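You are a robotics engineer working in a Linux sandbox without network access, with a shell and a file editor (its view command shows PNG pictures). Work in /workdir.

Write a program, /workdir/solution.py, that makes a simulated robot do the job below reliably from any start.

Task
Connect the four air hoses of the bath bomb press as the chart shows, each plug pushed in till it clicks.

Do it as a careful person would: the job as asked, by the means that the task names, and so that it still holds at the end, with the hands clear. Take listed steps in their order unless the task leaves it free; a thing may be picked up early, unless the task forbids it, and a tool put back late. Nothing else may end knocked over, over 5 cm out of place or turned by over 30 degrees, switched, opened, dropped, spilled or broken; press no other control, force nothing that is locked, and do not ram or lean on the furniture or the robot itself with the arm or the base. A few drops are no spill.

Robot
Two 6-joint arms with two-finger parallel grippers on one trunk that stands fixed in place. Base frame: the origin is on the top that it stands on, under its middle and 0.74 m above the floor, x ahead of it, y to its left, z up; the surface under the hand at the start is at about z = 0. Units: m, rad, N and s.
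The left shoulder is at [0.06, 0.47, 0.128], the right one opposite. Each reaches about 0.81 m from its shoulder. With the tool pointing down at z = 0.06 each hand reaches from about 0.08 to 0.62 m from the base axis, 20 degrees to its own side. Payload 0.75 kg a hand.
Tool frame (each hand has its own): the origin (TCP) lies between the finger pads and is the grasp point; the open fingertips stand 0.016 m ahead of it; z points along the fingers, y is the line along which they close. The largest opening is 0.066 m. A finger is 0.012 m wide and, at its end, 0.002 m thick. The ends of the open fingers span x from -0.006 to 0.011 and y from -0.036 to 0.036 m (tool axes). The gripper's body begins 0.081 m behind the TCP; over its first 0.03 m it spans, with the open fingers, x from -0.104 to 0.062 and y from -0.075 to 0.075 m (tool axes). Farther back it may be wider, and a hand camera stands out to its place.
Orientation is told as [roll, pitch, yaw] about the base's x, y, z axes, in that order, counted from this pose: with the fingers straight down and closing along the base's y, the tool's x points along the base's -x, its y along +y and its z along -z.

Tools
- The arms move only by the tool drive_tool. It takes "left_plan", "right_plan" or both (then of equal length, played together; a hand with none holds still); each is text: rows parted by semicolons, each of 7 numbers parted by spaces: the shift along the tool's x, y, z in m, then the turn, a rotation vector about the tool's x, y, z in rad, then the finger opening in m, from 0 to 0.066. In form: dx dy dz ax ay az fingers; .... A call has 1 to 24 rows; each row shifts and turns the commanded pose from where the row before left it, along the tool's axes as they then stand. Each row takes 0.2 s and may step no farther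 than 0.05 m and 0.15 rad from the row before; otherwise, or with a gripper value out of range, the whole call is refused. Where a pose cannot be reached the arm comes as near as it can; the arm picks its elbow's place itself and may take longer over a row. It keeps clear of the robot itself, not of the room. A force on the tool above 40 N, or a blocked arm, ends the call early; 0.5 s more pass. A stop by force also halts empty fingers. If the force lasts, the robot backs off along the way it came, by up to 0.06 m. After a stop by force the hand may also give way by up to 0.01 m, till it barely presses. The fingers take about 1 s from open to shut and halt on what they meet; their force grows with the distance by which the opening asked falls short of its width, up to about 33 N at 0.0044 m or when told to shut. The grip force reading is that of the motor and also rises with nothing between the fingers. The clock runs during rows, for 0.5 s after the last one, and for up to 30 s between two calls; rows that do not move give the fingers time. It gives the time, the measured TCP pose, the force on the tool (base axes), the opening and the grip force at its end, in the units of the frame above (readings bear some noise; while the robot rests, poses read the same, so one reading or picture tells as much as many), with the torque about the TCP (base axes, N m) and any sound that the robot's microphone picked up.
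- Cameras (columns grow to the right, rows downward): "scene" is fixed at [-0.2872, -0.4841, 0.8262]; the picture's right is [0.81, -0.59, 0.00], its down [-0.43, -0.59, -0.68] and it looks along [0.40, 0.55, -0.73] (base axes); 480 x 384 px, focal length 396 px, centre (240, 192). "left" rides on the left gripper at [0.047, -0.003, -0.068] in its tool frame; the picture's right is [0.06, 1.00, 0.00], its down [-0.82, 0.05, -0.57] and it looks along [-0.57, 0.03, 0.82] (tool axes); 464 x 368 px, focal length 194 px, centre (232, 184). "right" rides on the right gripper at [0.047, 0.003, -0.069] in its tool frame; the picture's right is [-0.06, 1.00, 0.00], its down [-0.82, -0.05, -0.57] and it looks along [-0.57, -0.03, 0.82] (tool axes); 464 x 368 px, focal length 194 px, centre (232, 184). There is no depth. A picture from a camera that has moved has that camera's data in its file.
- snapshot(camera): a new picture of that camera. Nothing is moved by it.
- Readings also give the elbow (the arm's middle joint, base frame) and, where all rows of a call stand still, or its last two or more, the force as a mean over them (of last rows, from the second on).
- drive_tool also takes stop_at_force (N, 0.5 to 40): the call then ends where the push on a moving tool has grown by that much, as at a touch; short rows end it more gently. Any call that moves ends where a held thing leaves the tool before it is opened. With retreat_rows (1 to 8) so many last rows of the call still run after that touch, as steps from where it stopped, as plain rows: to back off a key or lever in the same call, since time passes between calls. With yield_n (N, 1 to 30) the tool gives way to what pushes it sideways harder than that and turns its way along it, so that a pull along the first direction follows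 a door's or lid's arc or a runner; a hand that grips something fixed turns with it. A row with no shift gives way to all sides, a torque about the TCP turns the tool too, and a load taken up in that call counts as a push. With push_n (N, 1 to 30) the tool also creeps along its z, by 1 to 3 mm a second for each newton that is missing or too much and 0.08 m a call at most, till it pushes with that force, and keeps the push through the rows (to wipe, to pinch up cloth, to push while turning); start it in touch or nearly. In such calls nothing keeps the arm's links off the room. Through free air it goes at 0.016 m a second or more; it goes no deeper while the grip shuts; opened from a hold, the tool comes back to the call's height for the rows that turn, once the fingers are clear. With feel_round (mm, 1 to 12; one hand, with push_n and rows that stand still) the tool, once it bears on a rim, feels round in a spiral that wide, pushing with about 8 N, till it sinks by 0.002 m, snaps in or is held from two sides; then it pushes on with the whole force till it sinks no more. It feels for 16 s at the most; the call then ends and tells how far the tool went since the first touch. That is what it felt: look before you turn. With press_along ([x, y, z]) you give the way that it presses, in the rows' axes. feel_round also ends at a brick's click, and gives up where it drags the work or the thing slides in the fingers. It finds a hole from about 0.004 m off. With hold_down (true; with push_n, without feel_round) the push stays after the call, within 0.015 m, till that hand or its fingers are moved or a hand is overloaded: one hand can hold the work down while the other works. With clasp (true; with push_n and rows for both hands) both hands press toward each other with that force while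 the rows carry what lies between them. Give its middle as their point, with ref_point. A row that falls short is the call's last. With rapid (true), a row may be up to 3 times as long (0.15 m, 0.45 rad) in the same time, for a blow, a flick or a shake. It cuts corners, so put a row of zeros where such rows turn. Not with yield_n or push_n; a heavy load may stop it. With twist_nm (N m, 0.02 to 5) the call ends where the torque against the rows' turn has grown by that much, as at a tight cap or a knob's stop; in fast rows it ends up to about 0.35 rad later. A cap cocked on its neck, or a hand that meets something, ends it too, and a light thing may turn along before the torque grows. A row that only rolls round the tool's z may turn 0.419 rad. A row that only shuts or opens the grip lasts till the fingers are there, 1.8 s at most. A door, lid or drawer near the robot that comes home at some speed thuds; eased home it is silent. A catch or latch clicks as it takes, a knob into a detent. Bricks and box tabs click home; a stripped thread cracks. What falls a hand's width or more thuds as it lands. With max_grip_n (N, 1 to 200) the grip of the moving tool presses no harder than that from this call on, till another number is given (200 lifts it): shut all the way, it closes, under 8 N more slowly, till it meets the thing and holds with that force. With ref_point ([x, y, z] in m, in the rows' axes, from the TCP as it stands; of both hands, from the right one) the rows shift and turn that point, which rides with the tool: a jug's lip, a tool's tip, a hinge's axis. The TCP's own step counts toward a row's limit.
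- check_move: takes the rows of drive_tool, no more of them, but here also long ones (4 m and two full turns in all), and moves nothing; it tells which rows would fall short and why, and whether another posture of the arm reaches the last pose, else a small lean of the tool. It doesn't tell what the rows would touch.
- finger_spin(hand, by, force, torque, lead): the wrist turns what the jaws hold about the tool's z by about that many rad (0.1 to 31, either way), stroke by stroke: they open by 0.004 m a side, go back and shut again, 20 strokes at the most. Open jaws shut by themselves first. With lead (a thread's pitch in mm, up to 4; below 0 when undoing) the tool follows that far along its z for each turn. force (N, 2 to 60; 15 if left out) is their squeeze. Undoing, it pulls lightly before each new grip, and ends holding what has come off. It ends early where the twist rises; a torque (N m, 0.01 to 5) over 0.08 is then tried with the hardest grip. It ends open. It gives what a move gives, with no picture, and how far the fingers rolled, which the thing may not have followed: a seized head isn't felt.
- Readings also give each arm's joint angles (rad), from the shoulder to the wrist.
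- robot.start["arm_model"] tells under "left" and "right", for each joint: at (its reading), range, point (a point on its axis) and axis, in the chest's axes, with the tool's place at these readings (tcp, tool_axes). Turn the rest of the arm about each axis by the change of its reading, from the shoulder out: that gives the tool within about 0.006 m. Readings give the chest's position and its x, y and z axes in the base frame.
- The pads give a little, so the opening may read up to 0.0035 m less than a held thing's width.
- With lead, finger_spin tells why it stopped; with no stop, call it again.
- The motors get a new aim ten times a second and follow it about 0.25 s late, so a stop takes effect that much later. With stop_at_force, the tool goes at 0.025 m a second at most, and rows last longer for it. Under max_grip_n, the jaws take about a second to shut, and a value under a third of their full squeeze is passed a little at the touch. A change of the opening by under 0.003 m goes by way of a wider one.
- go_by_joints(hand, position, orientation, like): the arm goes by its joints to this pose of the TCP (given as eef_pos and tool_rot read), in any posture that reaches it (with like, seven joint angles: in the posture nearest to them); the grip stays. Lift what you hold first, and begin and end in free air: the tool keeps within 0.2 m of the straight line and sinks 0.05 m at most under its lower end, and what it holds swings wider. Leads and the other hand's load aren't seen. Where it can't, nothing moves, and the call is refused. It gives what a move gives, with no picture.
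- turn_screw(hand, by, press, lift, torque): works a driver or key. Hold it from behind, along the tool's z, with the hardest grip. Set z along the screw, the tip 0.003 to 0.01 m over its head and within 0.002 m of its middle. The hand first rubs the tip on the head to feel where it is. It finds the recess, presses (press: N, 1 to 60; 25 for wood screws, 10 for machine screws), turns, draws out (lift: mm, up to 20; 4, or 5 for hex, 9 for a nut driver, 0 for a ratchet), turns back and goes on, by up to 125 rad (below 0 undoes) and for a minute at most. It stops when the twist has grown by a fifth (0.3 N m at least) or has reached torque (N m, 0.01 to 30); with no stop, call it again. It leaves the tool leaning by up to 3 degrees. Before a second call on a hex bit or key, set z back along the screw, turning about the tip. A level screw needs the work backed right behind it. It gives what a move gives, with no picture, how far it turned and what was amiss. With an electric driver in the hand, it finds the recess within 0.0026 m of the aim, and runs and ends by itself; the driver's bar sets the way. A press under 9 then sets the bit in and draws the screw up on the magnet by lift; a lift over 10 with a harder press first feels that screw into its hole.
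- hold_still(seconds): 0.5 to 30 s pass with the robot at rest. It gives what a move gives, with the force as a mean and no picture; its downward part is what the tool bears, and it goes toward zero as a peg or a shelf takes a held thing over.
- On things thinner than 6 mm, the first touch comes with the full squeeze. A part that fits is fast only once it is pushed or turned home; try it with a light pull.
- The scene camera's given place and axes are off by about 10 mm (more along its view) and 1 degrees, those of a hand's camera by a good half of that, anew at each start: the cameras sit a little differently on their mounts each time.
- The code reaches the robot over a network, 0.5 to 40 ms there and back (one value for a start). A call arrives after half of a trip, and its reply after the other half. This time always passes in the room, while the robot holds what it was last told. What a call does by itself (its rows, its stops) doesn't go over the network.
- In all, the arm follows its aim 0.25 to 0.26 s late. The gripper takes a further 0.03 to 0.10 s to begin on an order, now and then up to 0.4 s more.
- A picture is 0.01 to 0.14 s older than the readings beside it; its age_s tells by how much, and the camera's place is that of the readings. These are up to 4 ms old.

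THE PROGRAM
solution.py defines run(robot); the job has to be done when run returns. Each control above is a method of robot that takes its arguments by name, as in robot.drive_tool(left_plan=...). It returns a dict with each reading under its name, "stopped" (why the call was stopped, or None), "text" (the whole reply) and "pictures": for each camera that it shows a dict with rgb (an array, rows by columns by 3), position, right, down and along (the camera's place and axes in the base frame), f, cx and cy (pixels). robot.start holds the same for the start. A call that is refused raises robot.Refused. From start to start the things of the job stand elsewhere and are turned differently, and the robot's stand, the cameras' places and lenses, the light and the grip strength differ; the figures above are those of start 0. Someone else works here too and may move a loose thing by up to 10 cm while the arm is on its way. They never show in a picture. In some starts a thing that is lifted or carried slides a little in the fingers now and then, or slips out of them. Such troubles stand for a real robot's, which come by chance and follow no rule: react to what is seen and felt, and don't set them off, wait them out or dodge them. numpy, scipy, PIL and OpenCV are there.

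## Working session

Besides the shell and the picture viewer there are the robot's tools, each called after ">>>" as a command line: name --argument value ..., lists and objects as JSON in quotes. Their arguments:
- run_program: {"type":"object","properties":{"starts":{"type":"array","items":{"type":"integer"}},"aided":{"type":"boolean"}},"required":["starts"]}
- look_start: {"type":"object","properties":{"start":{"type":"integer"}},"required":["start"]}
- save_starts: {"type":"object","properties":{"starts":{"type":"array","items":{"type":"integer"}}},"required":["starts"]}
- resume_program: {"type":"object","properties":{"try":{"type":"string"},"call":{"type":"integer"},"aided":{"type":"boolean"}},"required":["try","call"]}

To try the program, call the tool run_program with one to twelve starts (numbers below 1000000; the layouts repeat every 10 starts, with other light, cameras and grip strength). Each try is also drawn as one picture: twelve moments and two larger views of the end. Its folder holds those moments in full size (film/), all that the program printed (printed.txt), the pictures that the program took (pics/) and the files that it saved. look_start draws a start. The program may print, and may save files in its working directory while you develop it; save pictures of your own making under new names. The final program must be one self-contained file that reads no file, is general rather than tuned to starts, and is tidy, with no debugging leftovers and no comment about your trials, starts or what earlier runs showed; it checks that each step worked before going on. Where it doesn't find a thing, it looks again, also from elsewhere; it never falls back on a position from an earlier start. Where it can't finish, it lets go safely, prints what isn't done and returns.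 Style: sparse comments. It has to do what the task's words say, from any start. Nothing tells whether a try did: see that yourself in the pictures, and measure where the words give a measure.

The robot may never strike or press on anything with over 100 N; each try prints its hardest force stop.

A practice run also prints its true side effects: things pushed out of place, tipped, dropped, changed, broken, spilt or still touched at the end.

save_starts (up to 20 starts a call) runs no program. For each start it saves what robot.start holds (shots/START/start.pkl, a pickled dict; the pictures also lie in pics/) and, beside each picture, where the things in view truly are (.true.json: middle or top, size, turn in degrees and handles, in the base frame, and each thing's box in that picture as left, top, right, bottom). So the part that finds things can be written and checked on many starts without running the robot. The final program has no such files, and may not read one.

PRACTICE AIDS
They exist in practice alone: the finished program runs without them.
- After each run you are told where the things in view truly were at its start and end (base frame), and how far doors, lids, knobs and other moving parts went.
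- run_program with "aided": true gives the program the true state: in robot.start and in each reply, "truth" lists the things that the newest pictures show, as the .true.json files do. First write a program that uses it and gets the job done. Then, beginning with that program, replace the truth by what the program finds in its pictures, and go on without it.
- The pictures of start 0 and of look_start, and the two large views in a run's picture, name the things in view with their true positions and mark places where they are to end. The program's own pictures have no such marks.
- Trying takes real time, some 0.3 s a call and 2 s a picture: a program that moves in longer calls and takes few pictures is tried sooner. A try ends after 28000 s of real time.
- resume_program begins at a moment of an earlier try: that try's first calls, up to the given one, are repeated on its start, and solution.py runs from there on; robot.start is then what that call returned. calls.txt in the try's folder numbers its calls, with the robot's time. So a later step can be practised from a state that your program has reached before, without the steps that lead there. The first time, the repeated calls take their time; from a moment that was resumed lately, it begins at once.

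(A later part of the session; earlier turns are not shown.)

```bash
cd /workdir; cat src/c_plug.py src/d_arm.py
```

```text
def plug_radius(x):
    nose = np.sqrt(np.maximum(NIPPLE_R ** 2 - np.maximum(x - TIP + NIPPLE_R, 0) ** 2, 0))
    cone = np.interp(x, [TAIL, -BARREL_END], [TAIL_R, CONE_R], left=0)
    return np.where(x > BARREL_END, nose, np.where(x < -BARREL_END, cone, BARREL_R))


def plug_outline(eye):
    """The plug's outline from an eye in its frame: points, ways, outsides, brass, barrel behind."""
    rows, axis = [], np.array([1.0, 0, 0])
    bearing, away = np.arctan2(eye[2], eye[1]), np.hypot(eye[1], eye[2])

    def spoke(angle):
        return np.array([0, np.cos(bearing + angle), np.sin(bearing + angle)])

    for x0, x1, r0, r1, count, brass in ((-0.012, 0.012, BARREL_R, BARREL_R, 9, 0),
                                         (0.016, TIP - NIPPLE_R, NIPPLE_R, NIPPLE_R, 4, 1),
                                         (TAIL, -BARREL_END, TAIL_R, CONE_R, 5, 1)):
        slope = (r1 - r0) / (x1 - x0)
        angle = np.arccos(np.clip((r0 + slope * (eye[0] - x0)) / away, -1, 1))
        for side, x in itertools.product((1, -1), np.linspace(x0 + 0.001, x1 - 0.001, count)):
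            out = spoke(side * angle)
            rows.append([*(x * axis + (r0 + slope * (x - x0)) * out), *(axis + slope * out), *out, brass])
    for end, angle in itertools.product((1, -1), np.arange(-75, 76, 12.5) * DEG):
        angle += np.pi * (end * eye[0] > BARREL_END)
        rows.append([*(end * BARREL_END * axis + BARREL_R * spoke(angle)), *spoke(angle + np.pi / 2),
                     *(end * axis + spoke(angle)), 0])
    ball = (TIP - NIPPLE_R) * axis
    ahead = unit(np.cross(eye - ball, spoke(np.pi / 2)))
    for angle in np.arange(-60, 61, 20) * DEG:
        out = np.cos(angle) * ahead + np.sin(angle) * spoke(np.pi / 2)
        rows.append([*(ball + NIPPLE_R * out), *np.cross(out, unit(eye - ball)), *out, 1])
    rows = np.array(rows)
    points, along, outward, brass = rows[:, :3], rows[:, 3:6], rows[:, 6:9], rows[:, 9] > 0
    sight = unit(eye - points)
    normal = unit(np.cross(sight, along))
    normal *= np.sign((normal * outward).sum(1))[:, None]
    reach = np.arange(-0.04, 0.04, 0.0005)

    def meets(aside):
        ray = (points + aside * normal)[:, None] + sight[:, None] * reach[:, None]
        return np.hypot(ray[..., 1], ray[..., 2]) < plug_radius(ray[..., 0])

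    outer, inner = meets(0.0007), meets(-0.0007)
    covered = np.where(brass, (outer | inner)[:, reach > 0.005].any(1), outer.any(1))
    keep = ~covered & ~(brass & outer[:, reach >= 0].any(1))
    return points[keep], along[keep], normal[keep], brass[keep], outer.any(1)[keep]


def paint_strength(shot, colour):
    """An image that is high on this colour and rises linearly across its edges."""
    red, green, blue = shot.rgb.transpose(2, 0, 1)
    return {"red": red - green, "blue": blue - red, "yellow": green - blue, "brass": green - blue,
            "black": 0.7 * (1 - shot.rgb.max(2))}[colour]


def paint_share(shot, colour):
    """For each pixel, from 0 to 1, how much it looks like this colour."""
    red, green, blue = shot.rgb.transpose(2, 0, 1)
    top = shot.rgb.max(2)

    def above(value, low, high):
        return np.clip((value - low) / (high - low), 0, 1)

    if colour == "black":
        return above(-top, -0.72, -0.5) * above(-(top - shot.rgb.min(2)) / (top + 0.1), -0.4, -0.25)
    strength = {"red": red - 1.15 * green, "blue": blue - np.maximum(red, 0.9 * green)}.get(colour, green - blue)
    return above(strength / (top + 0.1), 0.1, 0.28)


def clutter(shot):
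    """For each pixel, from 0 to 1, how much it looks like a hose or a plug rather than bare table."""
    dark = np.clip((0.6 - shot.rgb.max(2)) / 0.12, 0, 1)
    return np.max([dark] + [paint_share(shot, colour) for colour in ("red", "blue", "yellow")], axis=0)


def plug_likeness(shot, colour, middles, axes, shares):
    """How well plugs with these middles and axes match the picture, about 1 at best."""
    camera = shot.camera()
    sight = unit(camera[:3, 3] - middles)
    across = unit(np.cross(axes, sight))
    lean = (axes * sight).sum(1)
    stretch = np.minimum(BARREL_R * np.abs(lean) / np.sqrt(1.01 - lean ** 2), 0.0095)
    paint, brass = shares

    def look(image, spots, unseen):
        spots = np.array(spots)
        along = spots[:, 0] + stretch[:, None] * spots[:, 2] * (spots[:, 0] * lean[:, None] < 0)
        px = shot.project(camera, middles[:, None] + along[..., None] * axes[:, None] + spots[:, 1:2] * across[:, None])
        return np.where(shot.shows(px), sample(image, px), unseen)

    barrel = look(paint, [(x, y, 0) for x in (-0.0095, -0.004, 0.004, 0.0095) for y in (-0.005, 0, 0.005)], 0.3).mean(1)
    beside = look(paint, [(x, y, 0) for y in (-0.0105, 0.0105) for x in (-0.01, 0, 0.01)], 0.5).reshape(-1, 2, 3).mean(2)
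    shoulders = look(paint, [(x, y, np.sign(x) * 0.6) for x in (-0.0185, 0.018) for y in (-0.0068, 0.0068)], 0.5).mean(1)
    nipple = look(brass, [(0.0175, 0, 0.8), (0.0215, 0, 0.3)], 0.2).mean(1)
    cone = look(brass, [(-0.017, 0, -0.7), (-0.0205, 0, -0.3)], 0.2).mean(1)
    hose = look(paint, [(x, y, 0) for x in (-0.03, -0.034, -0.038) for y in (-0.002, 0, 0.002)], 0.5)
    beyond = look(paint, [(x, y, 0) for x in (0.032, 0.036, 0.04) for y in (-0.002, 0, 0.002)], 0.3)
    lead = hose.reshape(-1, 3, 3).max(2).mean(1) - beyond.reshape(-1, 3, 3).max(2).mean(1)
    return barrel * (0.55 + 0.2 * lead + 0.25 * np.minimum(nipple, cone) - 0.35 * beside.min(1)
                     - 0.1 * beside.max(1) - 0.25 * shoulders + 0.2 * (nipple + cone - 2))


def spot_plugs(shot, colour, where, height=BARREL_R, pitches=(0,)):
    """Plugs of a colour in one picture whose middles pass the test where(): (score, pose), best first."""
    shares = paint_share(shot, colour), paint_share(shot, "brass")
    camera = shot.camera()
    rows, columns = np.nonzero((shares[0] > 0.5) & (shot.hidden == 0))
    rays = shot.rays(camera, np.c_[columns, rows])
    rays = rays[rays[:, 2] < -0.2]
    middles = camera[:3, 3] + rays * (height - camera[2, 3]) / rays[:, 2:]
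    middles = np.unique(np.round(middles[:, :2] / 0.0015), axis=0) * 0.0015
    middles = np.c_[middles, np.full(len(middles), height)]
    middles = middles[where(middles) & (np.linalg.norm(middles - camera[:3, 3], axis=1) < 0.4)]
    ring = np.array([[np.cos(a), np.sin(a), 0] for a in np.arange(8) * np.pi / 4])
    solid = sample(shares[0], shot.project(camera, middles[:, None] + 0.0045 * ring)).mean(1) > 0.8
    near_brass = sample(shares[1], shot.project(camera, middles[:, None] + 0.02 * unit(
        np.vstack([ring + k * np.roll(ring, 1, axis=0) for k in (0, 0.35, 1, 2.9)])))).max(1, initial=0) > 0.4
    middles = middles[solid & near_brass]
    axes = np.array([[np.cos(a) * np.cos(p * DEG), np.sin(a) * np.cos(p * DEG), np.sin(p * DEG)]
                     for a in np.arange(0, 360, 7.5) * DEG for p in pitches])
    if not len(middles):
        return []
    scores = np.array([plug_likeness(shot, colour, middles, np.tile(a, (len(middles), 1)), shares) for a in axes])
    found = []
    while scores.max() > 0.4:
        a, m = np.unravel_index(scores.argmax(), scores.shape)
        found.append((scores[a, m], axis_frame(middles[m], axes[a])))
        local = place(inverse(found[-1][1]), middles)
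        scores[:, (np.abs(local[:, 0]) < 0.026) & (np.abs(local[:, 1]) < 0.012)] = 0
    return found


def fit_plug(views, colour, guess, spread, reaches=(5, 3, 2), start=None, in_hand=False):
    """Fits a plug's outline in views of (shot, camera); gives its pose and the share of the outline seen."""
    def posed(v):
        return guess @ nudge(np.r_[v[:3], 0, v[3:]])

    x = np.zeros(5)
    if start is not None:
        local = inverse(guess) @ start
        x = np.r_[local[:3, 3], -np.arcsin(local[2, 0]), np.arctan2(local[1, 0], local[0, 0])]
    images = [(-paint_strength(s, colour), -paint_strength(s, "brass")) for s, _ in views]
    for reach in reaches:
        data, expected = [], 0
        for (shot, camera), pair in zip(views, images):
            local = inverse(posed(x)) @ camera
            points, along, outward, brass, backed = plug_outline(local[:3, 3])
            px, normals = shot.normals(local, points, along, outward)
            for image, part in zip(pair, (~brass, brass & ~(backed & (colour == "yellow")))):
                free = in_hand and (colour != "black" or image is pair[1])
                found, seen = shot.find_edges(image, px[part], normals[part], reach, 0.06, free)
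                data.append((shot, camera, points[part][found], seen[found], normals[part][found]))
                expected += shot.shows(px[part] + 2 * normals[part], free).sum()

        def misses(v):
            back = inverse(posed(v))
            return np.concatenate([((s.project(back @ c, p) - u) * n).sum(1) for s, c, p, u, n in data]) / 0.7

        x = robust_fit(misses, x, spread, steps=3, scale=reach / 2)
    return posed(x), (np.abs(misses(x)) < 1.5).sum() / max(expected, 25)


def settle_on_hose(shot, paint, guess, aside):
    """The piece of lying hose that is at most this far beside the guess."""
    line = np.array(list(itertools.product(np.linspace(-0.012, 0.012, 9), (-0.0015, 0, 0.0015), [0])))
    moves = np.array(list(itertools.product(np.arange(-aside, aside + 1e-6, 0.00075), np.arange(-20, 21, 4))))
    pieces = [swung(guess @ frame(at=[0, y, 0]), angle) for y, angle in moves]
    scores = shot.values(paint, np.array([place(piece, line) for piece in pieces]), 0.3).mean(1)
    best = (scores - 0.05 * ((moves / [aside, 20]) ** 2).sum(1)).argmax()
    return Sighting(scores[best], pieces[best], shot)


def trace_hose(shots, colour, plug):
    """Sightings of the hose behind a lying plug, a centimetre apart, each facing the plug."""
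    paints, pieces, lost = [paint_share(shot, colour) for shot in shots], [], 0
    piece = axis_frame([*place(plug, [TAIL, 0, 0])[:2], HOSE_R], plug[:3, 0] * [1, 1, 0])
    while len(pieces) < 23 and lost < 3:
        seen = max((settle_on_hose(shot, paint, piece @ frame(at=[-0.01, 0, 0]), 0.003)
                    for shot, paint in zip(shots, paints)), key=lambda sighting: sighting.score)
        piece, lost = seen.pose, 0 if seen.score > 0.5 else lost + 1
        pieces.append(seen)
    return pieces[:len(pieces) - lost]


def hose_mask(shot, colour):
    """An image that is 1 on long things of this colour."""
    paint = (paint_share(shot, colour) > 0.6) & (shot.clutter > 0.6) & (shot.hidden == 0)
    _, labels, stats, _ = cv2.connectedComponentsWithStats(paint.astype(np.uint8))
    return (paint & (stats[:, 2:4].max(1) > 60)[labels]).astype(np.float32)


def lain_on(shot, item, top, colours):
    """Whether a hose of one of these colours hides some of these points on the top of a lying thing."""
    return any(shot.values(shot.hoses[colour], place(item, top), 0).max() > 0.7 for colour in colours)


def finger_room(shot, item, radius, skew):
    """Where fingers turned by skew can come down round a lying thing: (cost, middle in its frame, opening)."""
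    least = (radius + 0.007 * abs(np.sin(skew * DEG))) / abs(np.cos(skew * DEG))
    out = np.arange(0.002, 0.0096, 0.0005)
    strip = np.array([[[x, least + y, 0] for x in np.linspace(-0.006, 0.006, 7)] for y in out])
    eye = place(inverse(item), shot.camera()[:3, 3])
    own = (radius + 1.6 * np.linalg.norm(eye) / shot.focal) * np.hypot(*eye[1:]) / eye[2]
    choices = []
    for slide in (0, -0.003, 0.003, -0.006):
        jaws, sides = swung(frame(at=[slide, 0, 0]), skew), []
        for side in (1, -1):
            spots = place(jaws, strip * [1, side, 1])
            met = (shot.values(shot.clutter, place(item, spots), 0.15) * (np.abs(spots[..., 1]) > own)).mean(1)
            sides.append(min((met[out < margin + 0.0026].max() + risk, least + margin)
                             for margin, risk in ((0.007, 0), (0.0045, 0.06), (0.002, 0.2))))
        (cost_left, left), (cost_right, right) = sides
        choices.append((cost_left ** 2 + cost_right ** 2 + 15 * abs(slide),
                        jaws @ frame(at=[0, (left - right) / 2, 0]), left + right))
    return min(choices, key=lambda choice: choice[0])


class Stuck(Exception):
    """A move could not be planned or did not get through."""


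class Caught(Stuck):
    """A move met more force than a free hose gives."""


class Arm:
    """One arm: its calibration, and moves that allow for its soft, sticking joints."""
    STICTION = np.array([0.0058, 0.0095, 0.0085, 0.0035, 0.003, 0.005])
    STIFFNESS = np.array([72.0, 140, 180, 65, 60, 30])

    def __init__(self, robot, hand):
        self.robot, self.hand, self.side = robot, hand, 1 if hand == "left" else -1
        self.chain = Chain(robot.start, hand)
        self.offsets = np.zeros(12)
        self.clicks = 0
        self.read(robot.start)
        picture = robot.start["pictures"].get(hand) or robot.snapshot(camera=hand)["pictures"][hand]
        axes = squared_up(np.c_[picture["right"], picture["down"], picture["along"]])
        self.mount = inverse(self.chain.pose(self.q)) @ frame(axes, picture["position"])
        self.aim, self.way, self.opening = self.q, np.zeros(6), min(self.gap, OPEN)

    def read(self, reply):
        told = frame(tool_rot(*reply[self.hand + "_tool_rot"]), reply[self.hand + "_eef_pos"])
        rough = np.array(reply[self.hand + "_joint angles"])[Chain.JOINTS]
        fine = self.chain.solve(told, rough)
        self.q = fine if fine is not None and np.abs(fine - rough).max() < 0.05 else rough
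        self.gap = reply[self.hand + "_finger_gap"]
        self.force = np.array(reply[self.hand + "_contact_force"])
        self.listen(reply)

    def listen(self, reply):
        self.clicks += any(word in str(reply.get("heard")) for word in ("snap", "click"))

    def true_pose(self, q):
        return self.chain.pose(q + self.offsets[:6]) @ nudge(self.offsets[6:])

    def tool(self):
        return self.true_pose(self.q)

    def joints_for(self, pose, near):
        q = self.chain.solve(pose @ inverse(nudge(self.offsets[6:])), near + self.offsets[:6])
        return None if q is None else q - self.offsets[:6]

    def within_limits(self, q, margin):
        return q is not None and ((q > self.chain.limits[:, 0] + margin) & (q < self.chain.limits[:, 1] - margin)).all()

    def posture(self, pose):
        """Joint angles of the elbow-up posture at this pose, whatever their limits, or None."""
        out = pose[:3, 3] - 0.2 * pose[:3, 2] - self.chain.points[0]
        swing = np.arctan2(-self.side * out[1], out[0])
        q = self.joints_for(pose, np.array([swing, 0.2, 1.6, 0, 1.4, swing + self.side * heading(pose)]))
        return None if q is None or q[4] < 0.2 else np.r_[q[:5], wrapped(q[5])]

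    def look(self):
        reply = self.robot.snapshot(camera=self.hand)
        self.listen(reply)
        return Shot(self, reply["pictures"][self.hand], self.q, self.gap)

    def rows(self, aims):
        poses = [self.chain.pose(q) for q in [self.aim, *aims]]
        steps = [inverse(a) @ b for a, b in zip(poses, poses[1:])]
        return {self.hand + "_plan": "; ".join(
            " ".join(f"{v:.6f}" for v in (*s[:3, 3], *turn_vector(s[:3, :3]), self.opening)) for s in steps)}

    def send(self, aims, **guard):
        """Plays rows through these joint angles, and one at rest."""
        rows, last = [], self.aim
        for q in aims:
            move = difference(self.chain.pose(q), self.chain.pose(last))
            count = int(max(np.linalg.norm(move[:3]) / 0.044, np.linalg.norm(move[3:]) / 0.135)) + 1
            rows += [last + (q - last) * (k + 1) / count for k in range(count)]
            last = q
        rows.append(last)
        for first in range(0, len(rows), 24):
            try:
                reply = self.robot.drive_tool(**self.rows(rows[first:first + 24]), **guard)
            except self.robot.Refused as refusal:
                raise Stuck(str(refusal)) from None
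            self.read(reply)
            self.aim = rows[first:first + 24][-1]
            if reply["stopped"]:
                self.aim = self.q
                raise (Stuck if "left the tool" in reply["stopped"] else Caught)(reply["stopped"])

    def route(self, poses, roughly=False):
        """Joint angles along straight lines through the poses; None if they leave the arm's reach."""
        q, path, start = self.q, [], self.tool()
        for pose in poses:
            end = self.posture(pose)
            if end is None:
                return None
            spin = self.side * (end[5] - q[5] - end[0] + q[0])
            spin += wrapped(heading(pose) - heading(start) - spin)
            lean = turn_vector(turn([0, 0, -spin]) @ pose[:3, :3] @ start[:3, :3].T)
            move = pose[:3, 3] - start[:3, 3]
            count = int(max(np.linalg.norm(move) / 0.03, np.hypot(spin, np.linalg.norm(lean)) / 0.12)) + 1
            for share in np.arange(1, count + 1) / count:
                rot = turn([0, 0, spin * share]) @ turn(lean * share) @ start[:3, :3]
                q = self.joints_for(frame(rot, start[:3, 3] + move * share), q)
                if roughly and q is not None:
                    q = np.clip(q, *(self.chain.limits + [0.03, -0.03]).T)
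                if not self.within_limits(q, 0.02):
                    return None
                path.append(q)
            start = pose
        return path

    def clears_itself(self, path):
        some = [path[k] for k in np.unique(np.linspace(0, len(path) - 1, 24).round().astype(int))]
        try:
            return not self.robot.check_move(**self.rows(some)).get(self.hand + " hand would fall short")
        except self.robot.Refused:
            return False

    def friction(self, q):
        """The most that the joints' friction adds to the force reading in this posture."""
        return np.linalg.norm(np.abs(np.linalg.pinv(self.chain.jacobian(q)[1].T)[:3]) @ (self.STICTION * self.STIFFNESS))

    def follow(self, path):
        """Goes along a path; with something in the fingers slowly, and stopping if it catches."""
        before, limit = self.q, np.clip(2 * max(map(self.friction, [self.q, *path])) - 8, 18, 40)
        self.send(path, **({"stop_at_force": float(limit)} if self.opening == 0 else {}))
        late = path[-1] - (path[-3] if len(path) > 2 else before)
        self.take_stock(np.where(np.abs(late) > 0.012, np.sign(late), 0))
        if np.abs(self.q - path[-1]).max() > 0.06:
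            raise Stuck("the arm fell short")

    def take_stock(self, moved):
        """Corrects the record of the command: a joint that has moved trails it by its stiction."""
        lag = np.clip(self.aim - self.q, -2 * self.STICTION, 2 * self.STICTION)
        self.aim = self.q + np.where(moved, (lag + moved * self.STICTION) / 2, lag)
        self.way = np.where(moved, moved, self.way)

    def creep(self, pose, tries=1, within=0.0007):
        """Short, exact steps, each joint aimed beyond its goal by as much as it sticks; True once there."""
        for _ in range(tries):
            goal, before = self.joints_for(pose, self.q), self.q
            if not self.within_limits(goal, 0):
                raise Stuck("out of reach")
            way = np.sign(goal - before)
            lead = way * self.STICTION * np.where(way == self.way, 1, 0.75)
            aim = goal + lead
            aim = np.where(way * (aim - self.aim) > 0, aim, self.aim + goal - before)
            aim = np.where(np.abs(goal - before) > 0.001, aim, self.aim)
            self.send([(self.aim + aim) / 2, aim, aim])
            self.take_stock(np.where(np.abs(self.q - before) > 0.003, np.sign(self.q - before), 0))
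            if distance(self.tool(), pose) < within:
                return True
        return False

    def bear(self, move, force):
        """Shifts the command by a small move, and by the give of the joints under more force."""
        jac = self.chain.jacobian(self.q + self.offsets[:6])[1]
        self.send([self.aim + np.linalg.solve(jac, move) + jac[:3].T @ force / self.STIFFNESS])

    def touch_down(self, pose):
        self.creep(pose, 2, 0.002)
        self.bear(np.zeros(6), np.array([0, 0, -4.0]))

    def grip(self, opening):
        self.opening = opening
        self.send([self.aim] * 2)
```

```bash
cd /workdir; head -c 29000 src/e_job.py
```

```text
def gripper_points():
    """Points on the half-open gripper's hull, in the tool frame."""
    edges = [((0.009, 0.019, 0.016), (0.026, 0.038, -0.05)), ((-0.001, 0.019, 0.016), (-0.026, 0.038, -0.05)),
             ((0.025, 0, -0.079), (0.025, 0.075, -0.079)), ((-0.022, 0, -0.079), (-0.022, 0.075, -0.079)),
             ((-0.104, 0.022, -0.098), (-0.117, 0.022, -0.12)), ((0.055, 0.012, -0.062), (0.062, 0.02, -0.09))]
    points = np.vstack([np.linspace(a, b, 7) for a, b in edges])
    return np.vstack([points, points * [1, -1, 1]])


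GRIPPER = gripper_points()
PRESS_BOXES = (((-0.001, -0.265, -1), (1, 0.265, 0.077)), ((0.04, -0.265, -1), (1, 0.265, 0.14)),
               ((0.05, -0.265, -1), (1, -0.115, 0.295)), ((0.15, -1, -1), (1, 1, 1)))
TILTS, TRAVEL_Z, PICK_OPENING = (25, 32), 0.10, 0.030
ARM_BASE_R, POST_R = 0.15, 0.07

Take = namedtuple("Take", "cost arm item skew tilt by_hose")


def grasp_pose(item, tilt):
    """The tool's pose round a lying plug or hose, the fingertips just off the table."""
    pose = tool_pose(item[:3, 3], np.arctan2(item[1, 0], item[0, 0]) / DEG, tilt)
    depth = (0.0054 - 0.0057 * np.sin(tilt * DEG)) / np.cos(tilt * DEG)
    return pose @ frame(at=[-0.0035, 0, depth - 0.0165])


def take_pose(take):
    return shifted(grasp_pose(swung(take.item, take.skew), take.tilt), [0, 0, 0.0025 * take.by_hose])


def between_jaws(held):
    """A plug's pose in the tool frame once the jaws have centred it and turned it square."""
    x = unit(held[:3, 0] * [1, 0, 1])
    y = np.array([0, -np.sign(x[0]), 0])
    return frame(np.c_[x, y, np.cross(x, y)], held[:3, 3] * [1, 0, 1])


def holds_plug(arm):
    return 0.0115 < arm.gap < 0.0158


class Job:
    def __init__(self, robot):
        self.arms = [Arm(robot, hand) for hand in HANDS]
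        self.press = None
        self.seated = set()
        self.lying = {colour: [] for colour in CHART}
        self.tried, self.snags = [], []
        self.searches = 0

    def free_ports(self, colour):
        return [k for k in CHART[colour] if k not in self.seated]

    def connected(self, but):
        return [colour for colour in CHART if colour != but and self.seated & set(CHART[colour])]

    def port_pose(self, port, held, depth):
        """The tool's pose with the held plug's tip this deep in the port."""
        return self.press @ frame(at=PORTS[port] + [depth - TIP, 0, 0]) @ inverse(held)

    # Moving about

    def clear(self, arm, path):
        """Whether the gripper keeps off the press and the seated plugs all along the path."""
        if self.press is None:
            return True
        boxes = PRESS_BOXES + tuple((PORTS[k] - [0.045, 0.01, 0.01], PORTS[k] + 0.01) for k in self.seated)
        points = np.vstack([place(inverse(self.press) @ arm.true_pose(q), GRIPPER) for q in path])
        return not any(((points > low) & (points < high)).all(1).any() for low, high in boxes)

    def can_stand(self, arm, pose):
        """The arm's joint angles at this pose, or None if it is out of reach or has no room there."""
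        if np.hypot(*pose[:2, 3]) < POST_R or np.hypot(*(pose[:3, 3] - arm.chain.points[0])[:2]) < ARM_BASE_R:
            return None
        q = arm.posture(pose)
        return q if arm.within_limits(q, 0.11) and self.clear(arm, [q]) else None

    def way_over(self, start, goal):
        """Poses that lead up from start, round the robot's post and down to goal."""
        up, over = (shifted(pose, [0, 0, max(TRAVEL_Z - pose[2, 3], 0)]) for pose in (start, goal))
        line = np.linspace(up[:3, 3], over[:3, 3], 9)[1:-1]
        nearest = line[np.hypot(*line[:, :2].T).argmin()]
        via = []
        if np.hypot(*nearest[:2]) < min(0.14, np.hypot(*up[:2, 3]), np.hypot(*over[:2, 3])) - 0.01:
            via = [frame(up[:3, :3], [0.16, *nearest[1:]])]
        poses = [start, up, *via, over, goal]
        return [b for a, b in zip(poses, poses[1:]) if np.abs(a - b).max() > 1e-6] or [goal]

    def feasible(self, arm, *stops):
        poses = [p for a, b in zip((arm.tool(),) + stops, stops) for p in self.way_over(a, b)]
        path = arm.route(poses)
        if not path or not self.clear(arm, path):
            return False
        self.make_room(arm)
        return arm.clears_itself(path)

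    def can_take(self, take, *then):
        """Whether the arm can make this grasp, with some room to spare from the robot's body, and go on."""
        grasp = take_pose(take)
        post, base = -grasp[:2, 3], take.arm.chain.points[0, :2] - grasp[:2, 3]
        inward = unit(post if np.hypot(*post) < np.hypot(*base) else base)
        return (self.can_stand(take.arm, grasp) is not None
                and self.feasible(take.arm, shifted(grasp, [*0.008 * inward, -0.007])) and self.feasible(take.arm, grasp, *then))

    def shift(self, arm, *poses):
        path = arm.route(poses, roughly=True)
        if path is None:
            raise Stuck("out of reach")
        arm.follow(path)

    def travel(self, arm, goal):
        self.shift(arm, *self.way_over(arm.tool(), goal))

    def park(self, arm):
        here, home = arm.tool(), tool_pose([0.2, 0.37 * arm.side, 0.27], 0, 0)
        if distance(here, home) > 0.03:
            up = shifted(here, [0, 0, max(TRAVEL_Z - here[2, 3], 0)])
            self.shift(arm, up, frame(here[:3, :3], [np.clip(here[0, 3], 0.14, 0.2), here[1, 3], max(here[2, 3], 0.15)]), home)

    def make_room(self, arm):
        self.park(self.arms[arm is self.arms[0]])

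    # Looking

    def survey(self):
        """Calibrates cameras and joints on the press, and notes where the plugs lie."""
        shots = []
        for arm in self.arms:
            arm.opening = OPEN
            self.park(arm)
        for arm in self.arms:
            own = []
            self.make_room(arm)
            for x, y, z, yaw, tilt in ((0.17, 0.2, 0.2, -15, 35), (0.2, 0.22, 0.1, -20, 35), (0.19, 0.13, 0.13, -15, 45),
                                       (0.2, 0.1, 0.1, 25, 30), (0.2, 0.02, 0.13, -20, 35), (0.14, 0, 0.14, 0, -10),
                                       (0.14, 0.18, 0.17, 0, -10)):
                self.shift(arm, tool_pose([x, y * arm.side, z], yaw * arm.side, tilt))
                own.append(arm.look())
            mount = fit_mount(own, arm.mount)
            arm.mount = arm.mount if mount is None else mount
            for shot in own:
                shot.hide_fingers()
            shots += own
        matches = [match_nuts(shot) for shot in shots]
        if not any(matches):
            raise Stuck("the press was not seen")
        self.press = calibrate(self.arms, shots, matches, press_frame(*np.median([m[2] for m in matches if m], axis=0)))
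        for shot, colour in itertools.product(shots[5:7] + shots[12:14], CHART):
            self.note_plugs(shot, colour)

    def loose_plugs(self, shot, colour, near=None):
        back, eye = inverse(self.press), shot.camera()[:3, 3]
        seated = [place(self.press, PORTS[k] - [BARREL_END, 0, 0]) for k in CHART[colour] if k in self.seated]

        def where(middles):
            local = place(back, middles)
            good = (local[:, 0] < -0.004) | (np.abs(local[:, 1]) > 0.265)
            for spot in seated:
                good &= np.linalg.norm(np.cross(unit(middles - eye), spot - eye), axis=1) > 0.014
            return good if near is None else good & (np.linalg.norm(middles - near, axis=1) < 0.02)

        return [Sighting(score, pose, shot) for score, pose in spot_plugs(shot, colour, where)]

    def note_plugs(self, shot, colour):
        """Adds the plugs in a picture to those known, keeping the likeliest."""
        def trust(plug):
            return plug.score - 0.08 * sum(distance(take.item, plug.pose) < 0.015 for take in self.tried)

        kept = []
        for plug in sorted(self.lying[colour] + self.loose_plugs(shot, colour), key=trust, reverse=True):
            if plug.score > 0.5 and all(distance(plug.pose, other.pose) > 0.013 for other in kept):
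                kept.append(plug)
        self.lying[colour] = kept[:len(self.free_ports(colour))]

    def look_down(self, x, y, tilt=-5):
        """A picture of the table round this place, by whichever hand gets there more easily, or None."""
        for back in (0, 0.03, -0.03):
            goal = tool_pose([x - back, y, 0.14 + abs(back)], 0, tilt)
            for arm in sorted(self.arms, key=lambda a: np.linalg.norm(a.tool()[:2, 3] - [x, y]) - a.side * y):
                if self.feasible(arm, goal):
                    arm.opening = OPEN
                    self.travel(arm, goal)
                    return arm.look()
        return None

    def find(self, colour):
        """Looks down at the table, first where the colour was last seen, till its loose plugs show."""
        hints = [plug.pose[:3, 3] for plug in self.lying[colour]]
        x, y, _ = np.mean(hints or place(self.press, PORTS[self.free_ports(colour)] - [0.12, 0, 0]), axis=0)
        y += (0, 0.07, -0.07)[self.searches % 3]
        self.searches += 1
        self.lying[colour] = []
        views = [(a, b, tilt) for a, tilt in ((0.19, -5), (0.14, -22)) for b in np.arange(-0.3, 0.31, 0.15)]
        views.sort(key=lambda view: np.hypot(view[0] + 0.004 * view[2] - x, view[1] - y))
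        for view in [(np.clip(x + 0.01, 0.13, 0.19), np.clip(y, -0.3, 0.3), -5 if x > 0.085 else -18)] + views:
            shot = self.look_down(*view)
            if shot:
                self.note_plugs(shot, colour)
            if sum(plug.score > 0.82 for plug in self.lying[colour]) == len(self.free_ports(colour)):
                break
        return self.lying[colour]

    def see_hose(self, colour, plug):
        """The pieces of a plug's hose; takes another look if connected hoses may lie on a part not seen."""
        pieces = trace_hose([plug.shot], colour, plug.pose)
        if len(pieces) < 18 and self.connected(colour):
            x, y, _ = place(pieces[-1].pose if pieces else plug.pose, [-0.04, 0, 0])
            shot = self.look_down(np.clip(x + 0.03, 0.13, self.press[0, 3] - 0.06), np.clip(y, -0.3, 0.3))
            pieces = max(pieces, trace_hose([plug.shot, shot or plug.shot], colour, plug.pose), key=len)
        return pieces

    def see_held(self, arm, shot, colour, held):
        """The held plug's pose in the tool frame, from a picture."""
        if not holds_plug(arm):
            raise Stuck("the plug has left the fingers")
        pose, share = fit_plug([(shot, arm.mount)], colour, held, [0.002, 0.0004, 0.0015, 0.1, 0.02], in_hand=True)
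        for slide, sink, tip in itertools.product((-0.007, 0, 0.007), (-0.003, 0.003), (-0.25, 0, 0.25)) if share < 0.8 else ():
            other, better = fit_plug([(shot, arm.mount)], colour, held, [0.006, 0.0004, 0.003, 0.2, 0.02],
                                     start=held @ nudge([slide, 0, sink, 0, tip, 0]), in_hand=True)
            if better > share + 0.05:
                pose, share = other, better
        return pose

    def see_port(self, shot, port):
        """How far one port's nut lies from where it is expected, or None if it does not show."""
        camera = inverse(self.press) @ shot.camera()
        x = np.zeros(3)
        for reach in (6, 3, 2):
            index, seen, normals, facing = press_edges(shot, shifted(camera, -x), reach)
            own = EDGE_PORT[index] == port
            edges = index[own], seen[own], normals[own], facing
            if own.sum() < 6:
                return None
            x = robust_fit(lambda v: edge_misses(shot, shifted(camera, -v), edges) / 0.5, x, [0.001, 0.003, 0.002], scale=reach)
        return self.press[:3, :3] @ x

    # Choosing

    def pinned(self, colour, plug, pieces):
        """Index of the last piece of hose that a connected hose pins down on the plug's way to a port, or None."""
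        others, back = self.connected(colour), inverse(self.press)
        farthest = np.argmax([0] + [distance(piece.pose, plug.pose) for piece in pieces])
        span = [(back @ plug.pose)[1, 3], *PORTS[self.free_ports(colour), 1]]
        under = [k for k, piece in enumerate(pieces[:farthest]) if lain_on(piece.shot, piece.pose, HOSE_TOP, others)
                 and (k < 2 or min(span) < (back @ piece.pose)[1, 3] < max(span))]
        if lain_on(plug.shot, plug.pose, PLUG_TOP, others) or any(distance(plug.pose, snag) < 0.03 for snag in self.snags):
            under.append(0)
        return max(under, default=None)

    def grudge(self, arm, item, skew):
        """Cost of trying again what has been tried at this place."""
        return sum(1.5 + (t.arm is arm) + (t.skew == skew) for t in self.tried if distance(t.item, item) < 0.015)

    def routes_to_port(self, colour, plug, skews):
        """Ways to take a plug lying like this straight to a port: (take, port, seat)."""
        for arm, skew, tilt in itertools.product(self.arms, skews, TILTS):
            grasp = grasp_pose(swung(plug, skew), tilt)
            q0 = self.can_stand(arm, grasp)
            for port in self.free_ports(colour) if q0 is not None else ():
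                seat = self.port_pose(port, between_jaws(inverse(grasp) @ plug), HOME_DEPTH)
                q1 = self.can_stand(arm, seat)
                if q1 is not None:
                    reach = np.linalg.norm(seat[:2, 3] - arm.chain.points[0, :2])
                    cost = (skew / 20) ** 2 + 0.8 * abs(q1[5] - q0[5]) + 4 * reach + 30 * max(reach - 0.55, 0)
                    cost += 0.8 * (tilt != TILTS[PORT_NAMES[port].startswith("ram")])
                    yield Take(cost, arm, plug, skew, tilt, False), port, seat

    def choose(self, colour, plugs, pins, patience):
        """The best (take, port) that can be carried out with no more trouble than this, or None."""
        each = [list(self.routes_to_port(colour, plug.pose, (0, -10, 10, -20, 20, -30, 30))) for plug in plugs]
        ranked = []
        for k, plug in enumerate(plugs):
            for take, port, seat in each[k]:
                trouble = 8 * finger_room(plug.shot, plug.pose, BARREL_R, take.skew)[0]
                trouble += self.grudge(take.arm, plug.pose, take.skew)
                cost = take.cost + trouble + 6 * (pins[k] is not None)
                if len(plugs) == 2:
                    on_left = place(inverse(plug.pose), plugs[1 - k].pose[:3, 3])[1] < 0
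                    cost += 2.5 * on_left + 2.5 * (on_left != (port == CHART[colour][0]))
                    cost += 4 * all(other[1] == port for other in each[1 - k])
                if trouble < patience:
                    ranked.append((cost, take, port, seat))
        for _, take, port, seat in sorted(ranked, key=lambda option: option[0]):
            if self.can_take(take, shifted(seat, -0.05 * self.press[:3, 0])):
                return take, port
        return None

    def hose_takes(self, colour, pieces):
        """Ways to get hold of these pieces of hose, away from any other hose that lies on them."""
        others = [other for other in CHART if other != colour]
        crossed = [piece.pose for piece in pieces if lain_on(piece.shot, piece.pose, HOSE_TOP, others)]
        for _, item, shot in pieces:
            cost = 8 * finger_room(shot, item, HOSE_R, 0)[0] + 4 * any(distance(item, c) < 0.025 for c in crossed)
            for arm, flip, tilt in itertools.product(self.arms, (0, 180), (0, 20)):
                yield Take(cost + tilt / 40 + self.grudge(arm, item, flip), arm, item, flip, tilt, True)

    def all_takes(self, colour, plug):
        """Every way to get hold of a plug, by its barrel or by its hose."""
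        for skew in (0, -15, 15, -30, 30):
            cost = 8 * finger_room(plug.shot, plug.pose, BARREL_R, skew)[0] + (skew / 20) ** 2
            for arm, flip, tilt in itertools.product(self.arms, (0, 180), (25, 5)):
                extra = flip / 180 + (25 - tilt) / 20 + self.grudge(arm, plug.pose, skew + flip)
                yield Take(cost + extra, arm, plug.pose, skew + flip, tilt, False)
        for take in self.hose_takes(colour, trace_hose([plug.shot], colour, plug.pose)):
            if distance(take.item, plug.pose) > 0.038:
                yield take._replace(cost=take.cost + 1 + 25 * distance(take.item, plug.pose))

    def free_spots(self, colour, shot, plug):
        """Clear places on the table for this plug, near its port, best first."""
        patch = np.array(list(itertools.product(np.arange(-0.028, 0.029, 0.004), np.arange(-0.02, 0.021, 0.004), [0])))
        ports, spots = place(self.press, PORTS[self.free_ports(colour)]), []
        for x, y, yaw in itertools.product(np.arange(-0.22, -0.07, 0.035), np.arange(-0.36, 0.33, 0.04), range(-180, 180, 30)):
            spot = swung(self.press @ frame(at=[x, y, BARREL_R]), yaw)
            cost = 20 * shot.values(shot.clutter, place(spot, patch), 0.15).mean() + abs(yaw) / 150
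            cost += 3 * np.linalg.norm(ports - spot[:3, 3], axis=1).min() + 10 * distance(spot, plug)
            cost += np.linalg.norm(difference(spot, plug)[3:])
            roomy = min(np.linalg.norm(spot[:2, 3] - arm.chain.points[0, :2]) for arm in self.arms) > ARM_BASE_R + 0.04
            if roomy and spot[0, 3] > 0.09 and np.hypot(*spot[:2, 3]) > 0.145 and distance(spot, plug) > 0.05:
                spots.append((cost, spot))
        return [spot for _, spot in sorted(spots, key=lambda s: s[0])]

    # Handling

    def pick_plug(self, colour, take):
        """Takes a plug from the table; gives its pose in the tool frame, or None."""
        arm = take.arm
        shot = arm.look()
        seen = [p.pose for p in self.loose_plugs(shot, colour, take.item[:3, 3]) if p.pose[:3, 0] @ take.item[:3, 0] > 0.85]
        if not seen:
            return None
        guess, spread = min(seen, key=lambda pose: distance(pose, take.item)), [0.004, 0.004, 0.0015, 0.06, 0.15]
        views = [(shot, shot.camera())]
        plug, share = fit_plug(views, colour, guess, spread)
        skew = (take.skew + difference(take.item, plug)[5] / DEG).round()
        _, middle, opening = finger_room(shot, plug, BARREL_R, skew)
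        for height in (0.022, 0.008):
            if share < 0.4:
                return None
            arm.creep(shifted(grasp_pose(plug @ middle, take.tilt), [0, 0, height]), 2 + (opening < 0.027), 0.002)
            shot = arm.look()
            views.append((shot, shot.camera()))
            plug, share = fit_plug(views, colour, guess, spread, start=plug)
            if abs(opening - arm.opening) > 0.003:
                arm.grip(opening)
        if not arm.creep(grasp_pose(plug @ middle, take.tilt), 2, 0.004):
            return None
        held = between_jaws(inverse(arm.tool()) @ plug)
        arm.grip(0)
        return held if holds_plug(arm) else None

    def pick_hose(self, colour, take):
        """Takes a hose that lies on the table or a little above it; gives its pose in the tool frame, or None."""
        arm, piece = take.arm, take.item
        for aside in (0.024, 0.009):
            shot = arm.look()
            score, piece, _ = settle_on_hose(shot, paint_share(shot, colour), piece, aside)
            grasp = take_pose(take._replace(item=piece))
            if score < 0.5 or self.can_stand(arm, grasp) is None:
                return None
            arm.creep(shifted(grasp, [0, 0, 0.04]), 2, 0.002)
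        _, middle, opening = finger_room(shot, piece, HOSE_R, take.skew)
        grasp = take_pose(take._replace(item=piece @ middle, skew=0))
        arm.grip(opening)
        arm.creep(shifted(grasp, [0, 0, 0.016]), 3, 0.0015)
        arm.touch_down(grasp)
        held = inverse(arm.tool()) @ piece
        arm.grip(0)
        return held if 0.0005 < arm.gap < 0.004 else None

    def pick(self, colour, take):
        self.tried.append(take)
        take.arm.opening = PICK_OPENING
        self.travel(take.arm, shifted(take_pose(take), [0, 0, 0.05]))
        return (self.pick_hose if take.by_hose else self.pick_plug)(colour, take)

    def set_down(self, arm, pose):
        self.travel(arm, shifted(pose, [0, 0, 0.015]))
        arm.creep(shifted(pose, [0, 0, 0.003]))

    def let_go(self, arm):
        if arm.opening == 0:
            arm.grip(0.026)
        self.shift(arm, shifted(arm.tool(), [0, 0, 0.015]) @ frame(at=[0, 0, -0.04]))

    def lay_aside(self, colour, plugs):
        """Moves a plug that can't go straight to a port to where it can; False if there is no way."""
        ports = place(self.press, PORTS[self.free_ports(colour)])
        shot = self.look_down(0.15, np.clip((ports[:, 1].mean() + plugs[0].pose[1, 3]) / 2, -0.25, 0.25))
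        takes = sorted(((take, plug.pose) for plug in plugs for take in self.all_takes(colour, plug)), key=lambda t: t[0].cost)
        for take, plug in itertools.islice((t for t in takes if self.can_take(t[0])), 8):
            arm, grasp = take.arm, take_pose(take)
            hold = inverse(axis_frame([*plug[:2, 3], BARREL_R], plug[:3, 0] * [1, 1, 0])) @ grasp
            hold = hold if take.by_hose else inverse(between_jaws(inverse(grasp) @ plug))
            spots = (spot for spot in self.free_spots(colour, shot or plugs[0].shot, plug)
                     if self.can_stand(arm, spot @ hold) is not None and any(self.routes_to_port(colour, spot, [0])))
            for spot in itertools.islice(spots, 4):
                if self.feasible(arm, grasp, spot @ hold):
                    if self.pick(colour, take) is not None:
                        self.set_down(arm, spot @ hold)
                        self.lying[colour] = [Sighting(0, spot, None)]
                    self.let_go(arm)
                    return True
        return False

    def drags(self, colour, pieces, pin):
        """Ways to draw a plug past the pinned piece of its hose: (cost, take, the tool's pose at the end)."""
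        pivot, shots = pieces[pin].pose[:3, 3], {piece.shot for piece in pieces}
        anchors = place(self.press, PORTS[[k for k in CHART[colour] if k in self.seated]])
        for take in self.hose_takes(colour, pieces[pin:]):
            length = 0.034 + 0.01 * [piece.pose is take.item for piece in pieces].index(True)
            out = take.item[:3, 3] - pivot
            for angle, past in itertools.product((0, -25, 25, -50, 50), (0.08, 0.05)):
                end = pivot + turn([0, 0, angle * DEG]) @ unit(out) * (length + past)
                slack = (np.linalg.norm(anchors - end, axis=1) < HOSE_LENGTH[colour] - length).all()
                if slack and end[0] > 0.08 and np.linalg.norm(out) > 0.028:
                    line = np.linspace(take.item[:3, 3], end, 50)
                    cost = take.cost + abs(angle) / 40 - 30 * past - 10 * np.linalg.norm(out) - 4 * take.arm.side * end[1]
                    cost += 2.5 * any(lain_on(shot, np.eye(4), line, self.connected(colour)) for shot in shots)
                    yield cost, take, shifted(take_pose(take), end - line[0])

    def draw_out(self, colour, pieces, pin):
        """Drags a plug by its hose from under the connected hoses, or just elsewhere; False if there is no way."""
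        drags = sorted(self.drags(colour, pieces, pin) if pieces else (), key=lambda drag: drag[0])
        drags = ((take, end) for _, take, end in drags
                 if all(self.can_stand(take.arm, pose) is not None for pose in (take_pose(take), end)))
        for take, end in itertools.islice(drags, 30):
            if self.can_take(take, end):
                if self.pick(colour, take) is not None:
                    self.set_down(take.arm, end)
                    pivot = pieces[pin].pose
                    self.lying[colour] = [Sighting(0, shifted(pivot, 0.07 * unit(end[:3, 3] - pivot[:3, 3])), None)]
                self.let_go(take.arm)
                return True
        return False

    def line_up(self, arm, colour, port, held):
        """Looks at plug and port; gives the plug's pose in the tool frame and how far the port lies off."""
        for back, low in ((0.02, 0.002), (0.03, 0.012), (0.04, -0.01)):
            arm.creep(shifted(self.port_pose(port, held, -back), [0, 0, -low]), 2, 0.002)
            shot = arm.look()
            held, error = self.see_held(arm, shot, colour, held), self.see_port(shot, port)
            if error is not None:
                return held, error
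        raise Stuck("the port was not seen")

    def tipped_clear(self, arm, port, held):
        """The held plug's pose, leant a little about its tip if the gripper would else touch the press."""
        for lean in (0, 4, 8):
            leant = held @ nudge([TIP, 0, 0, 0, lean * DEG, 0]) @ frame(at=[-TIP, 0, 0])
            q = arm.joints_for(self.port_pose(port, leant, HOME_DEPTH), arm.q)
            if q is not None and self.clear(arm, [q]):
                return leant
        raise Stuck("the plug sits badly in the fingers")

    def insert(self, arm, colour, port, held):
        """Lines the held plug up with the port and pushes it home; True once it has clicked."""
        for aside in (0, 0.0015, -0.0015):
            held, error = self.line_up(arm, colour, port, held)
            mouth = shifted(self.port_pose(port, self.tipped_clear(arm, port, held), 0), error + [0, 0, aside])
            arm.creep(shifted(mouth, -0.011 * self.press[:3, 0]))
            arm.creep(shifted(mouth, -0.003 * self.press[:3, 0]), 5, 0.0013)
            if self.push_home(arm, mouth):
                return True
            self.shift(arm, shifted(mouth, -0.03 * self.press[:3, 0]))
        return False

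    def push_home(self, arm, mouth):
        """Raises the push step by step, keeping the hand on the port's axis, till the click."""
        axis, clicks = self.press[:3, 0], arm.clicks
        with suppress(Stuck):
            arm.creep(shifted(mouth, 0.002 * axis))
            push, last = 0, (arm.tool()[:3, 3] - mouth[:3, 3]) @ axis
            while arm.clicks == clicks and push < 27 and -arm.force @ axis < 33:
                miss = difference(mouth, arm.tool())
                depth = -miss[:3] @ axis
                if push >= 9 and depth < 0.0025 or depth > 0.018 or not holds_plug(arm):
                    break
                miss[:3] += axis * (2 * depth - last)
                arm.bear(miss * [1, 1, 1, 0.7, 0.7, 0.7], 2.25 * axis)
                push, last = push + 2.25, depth
        arm.send([arm.q])
        if arm.clicks == clicks:
            return False
        home = arm.tool()
        arm.bear(np.zeros(6), -9 * axis)
        fast = (home[:3, 3] - arm.tool()[:3, 3]) @ axis < 0.006
        arm.send([arm.q])
        return fast

    def deliver(self, arm, colour, port, held, rest):
        """Plugs in what the hand holds; if that fails, lays it down with the tool at the pose rest."""
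        try:
            self.travel(arm, self.port_pose(port, held, -0.04))
            if self.insert(arm, colour, port, held):
                self.seated.add(port)
                print(f"{colour} plug clicked into {PORT_NAMES[port]}")
        except Stuck as trouble:
            print(f"{colour} plug for {PORT_NAMES[port]}: {trouble}")
            self.snags += [rest] * isinstance(trouble, Caught)
        if port not in self.seated and holds_plug(arm):
            if distance(arm.tool(), self.port_pose(port, held, 0)) < 0.02:
                self.shift(arm, self.port_pose(port, held, -0.03))
            self.set_down(arm, rest)
        self.let_go(arm)

    def check_port(self, colour, port):
        """Looks whether the port holds its plug; one that is not home is drawn out and plugged in anew."""
        seat = self.press @ frame(at=PORTS[port] - [BARREL_END, 0, 0])
        shot = self.look_down(seat[0, 3] - 0.11, seat[1, 3])
        if shot is None:
            return
        barrel = place(seat, list(itertools.product((-0.004, 0, 0.004, 0.008), (-0.004, 0, 0.004), [0.003])))
        if shot.values(paint_share(shot, colour), barrel, 1).mean() < 0.65:
            return self.seated.discard(port)
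        plug, _ = max((fit_plug([(shot, shot.camera())], colour, seat, [0.005, 0.0015, 0.001, 0.03, 0.03],
                                start=seat @ frame(at=[-out, 0, 0])) for out in (0, 0.006)), key=lambda fit: fit[1])
        if port in self.seated and distance(plug, seat) < 0.005:
            return
        self.seated.discard(port)
        grasp, arm = grasp_pose(plug, TILTS[1]), self.arms[int(seat[1, 3] < 0)]
        if self.feasible(arm, grasp):
            arm.opening = PICK_OPENING
            self.travel(arm, shifted(grasp, [0, 0, 0.02]))
            arm.creep(grasp, 3, 0.0015)
            held = between_jaws(inverse(arm.tool()) @ plug)
            arm.grip(0)
            self.shift(arm, self.port_pose(port, held, -0.03))
            self.deliver(arm, colour, port, held, shifted(grasp, [-0.09, 0, BARREL_R - PORTS[port, 2]]))

    def connect(self, colour):
        """One attempt at one plug of this colour."""
        plugs = self.find(colour)
        if not plugs:
            raise Stuck("no loose plug was seen")
        hoses = [self.see_hose(colour, plug) for plug in plugs
```

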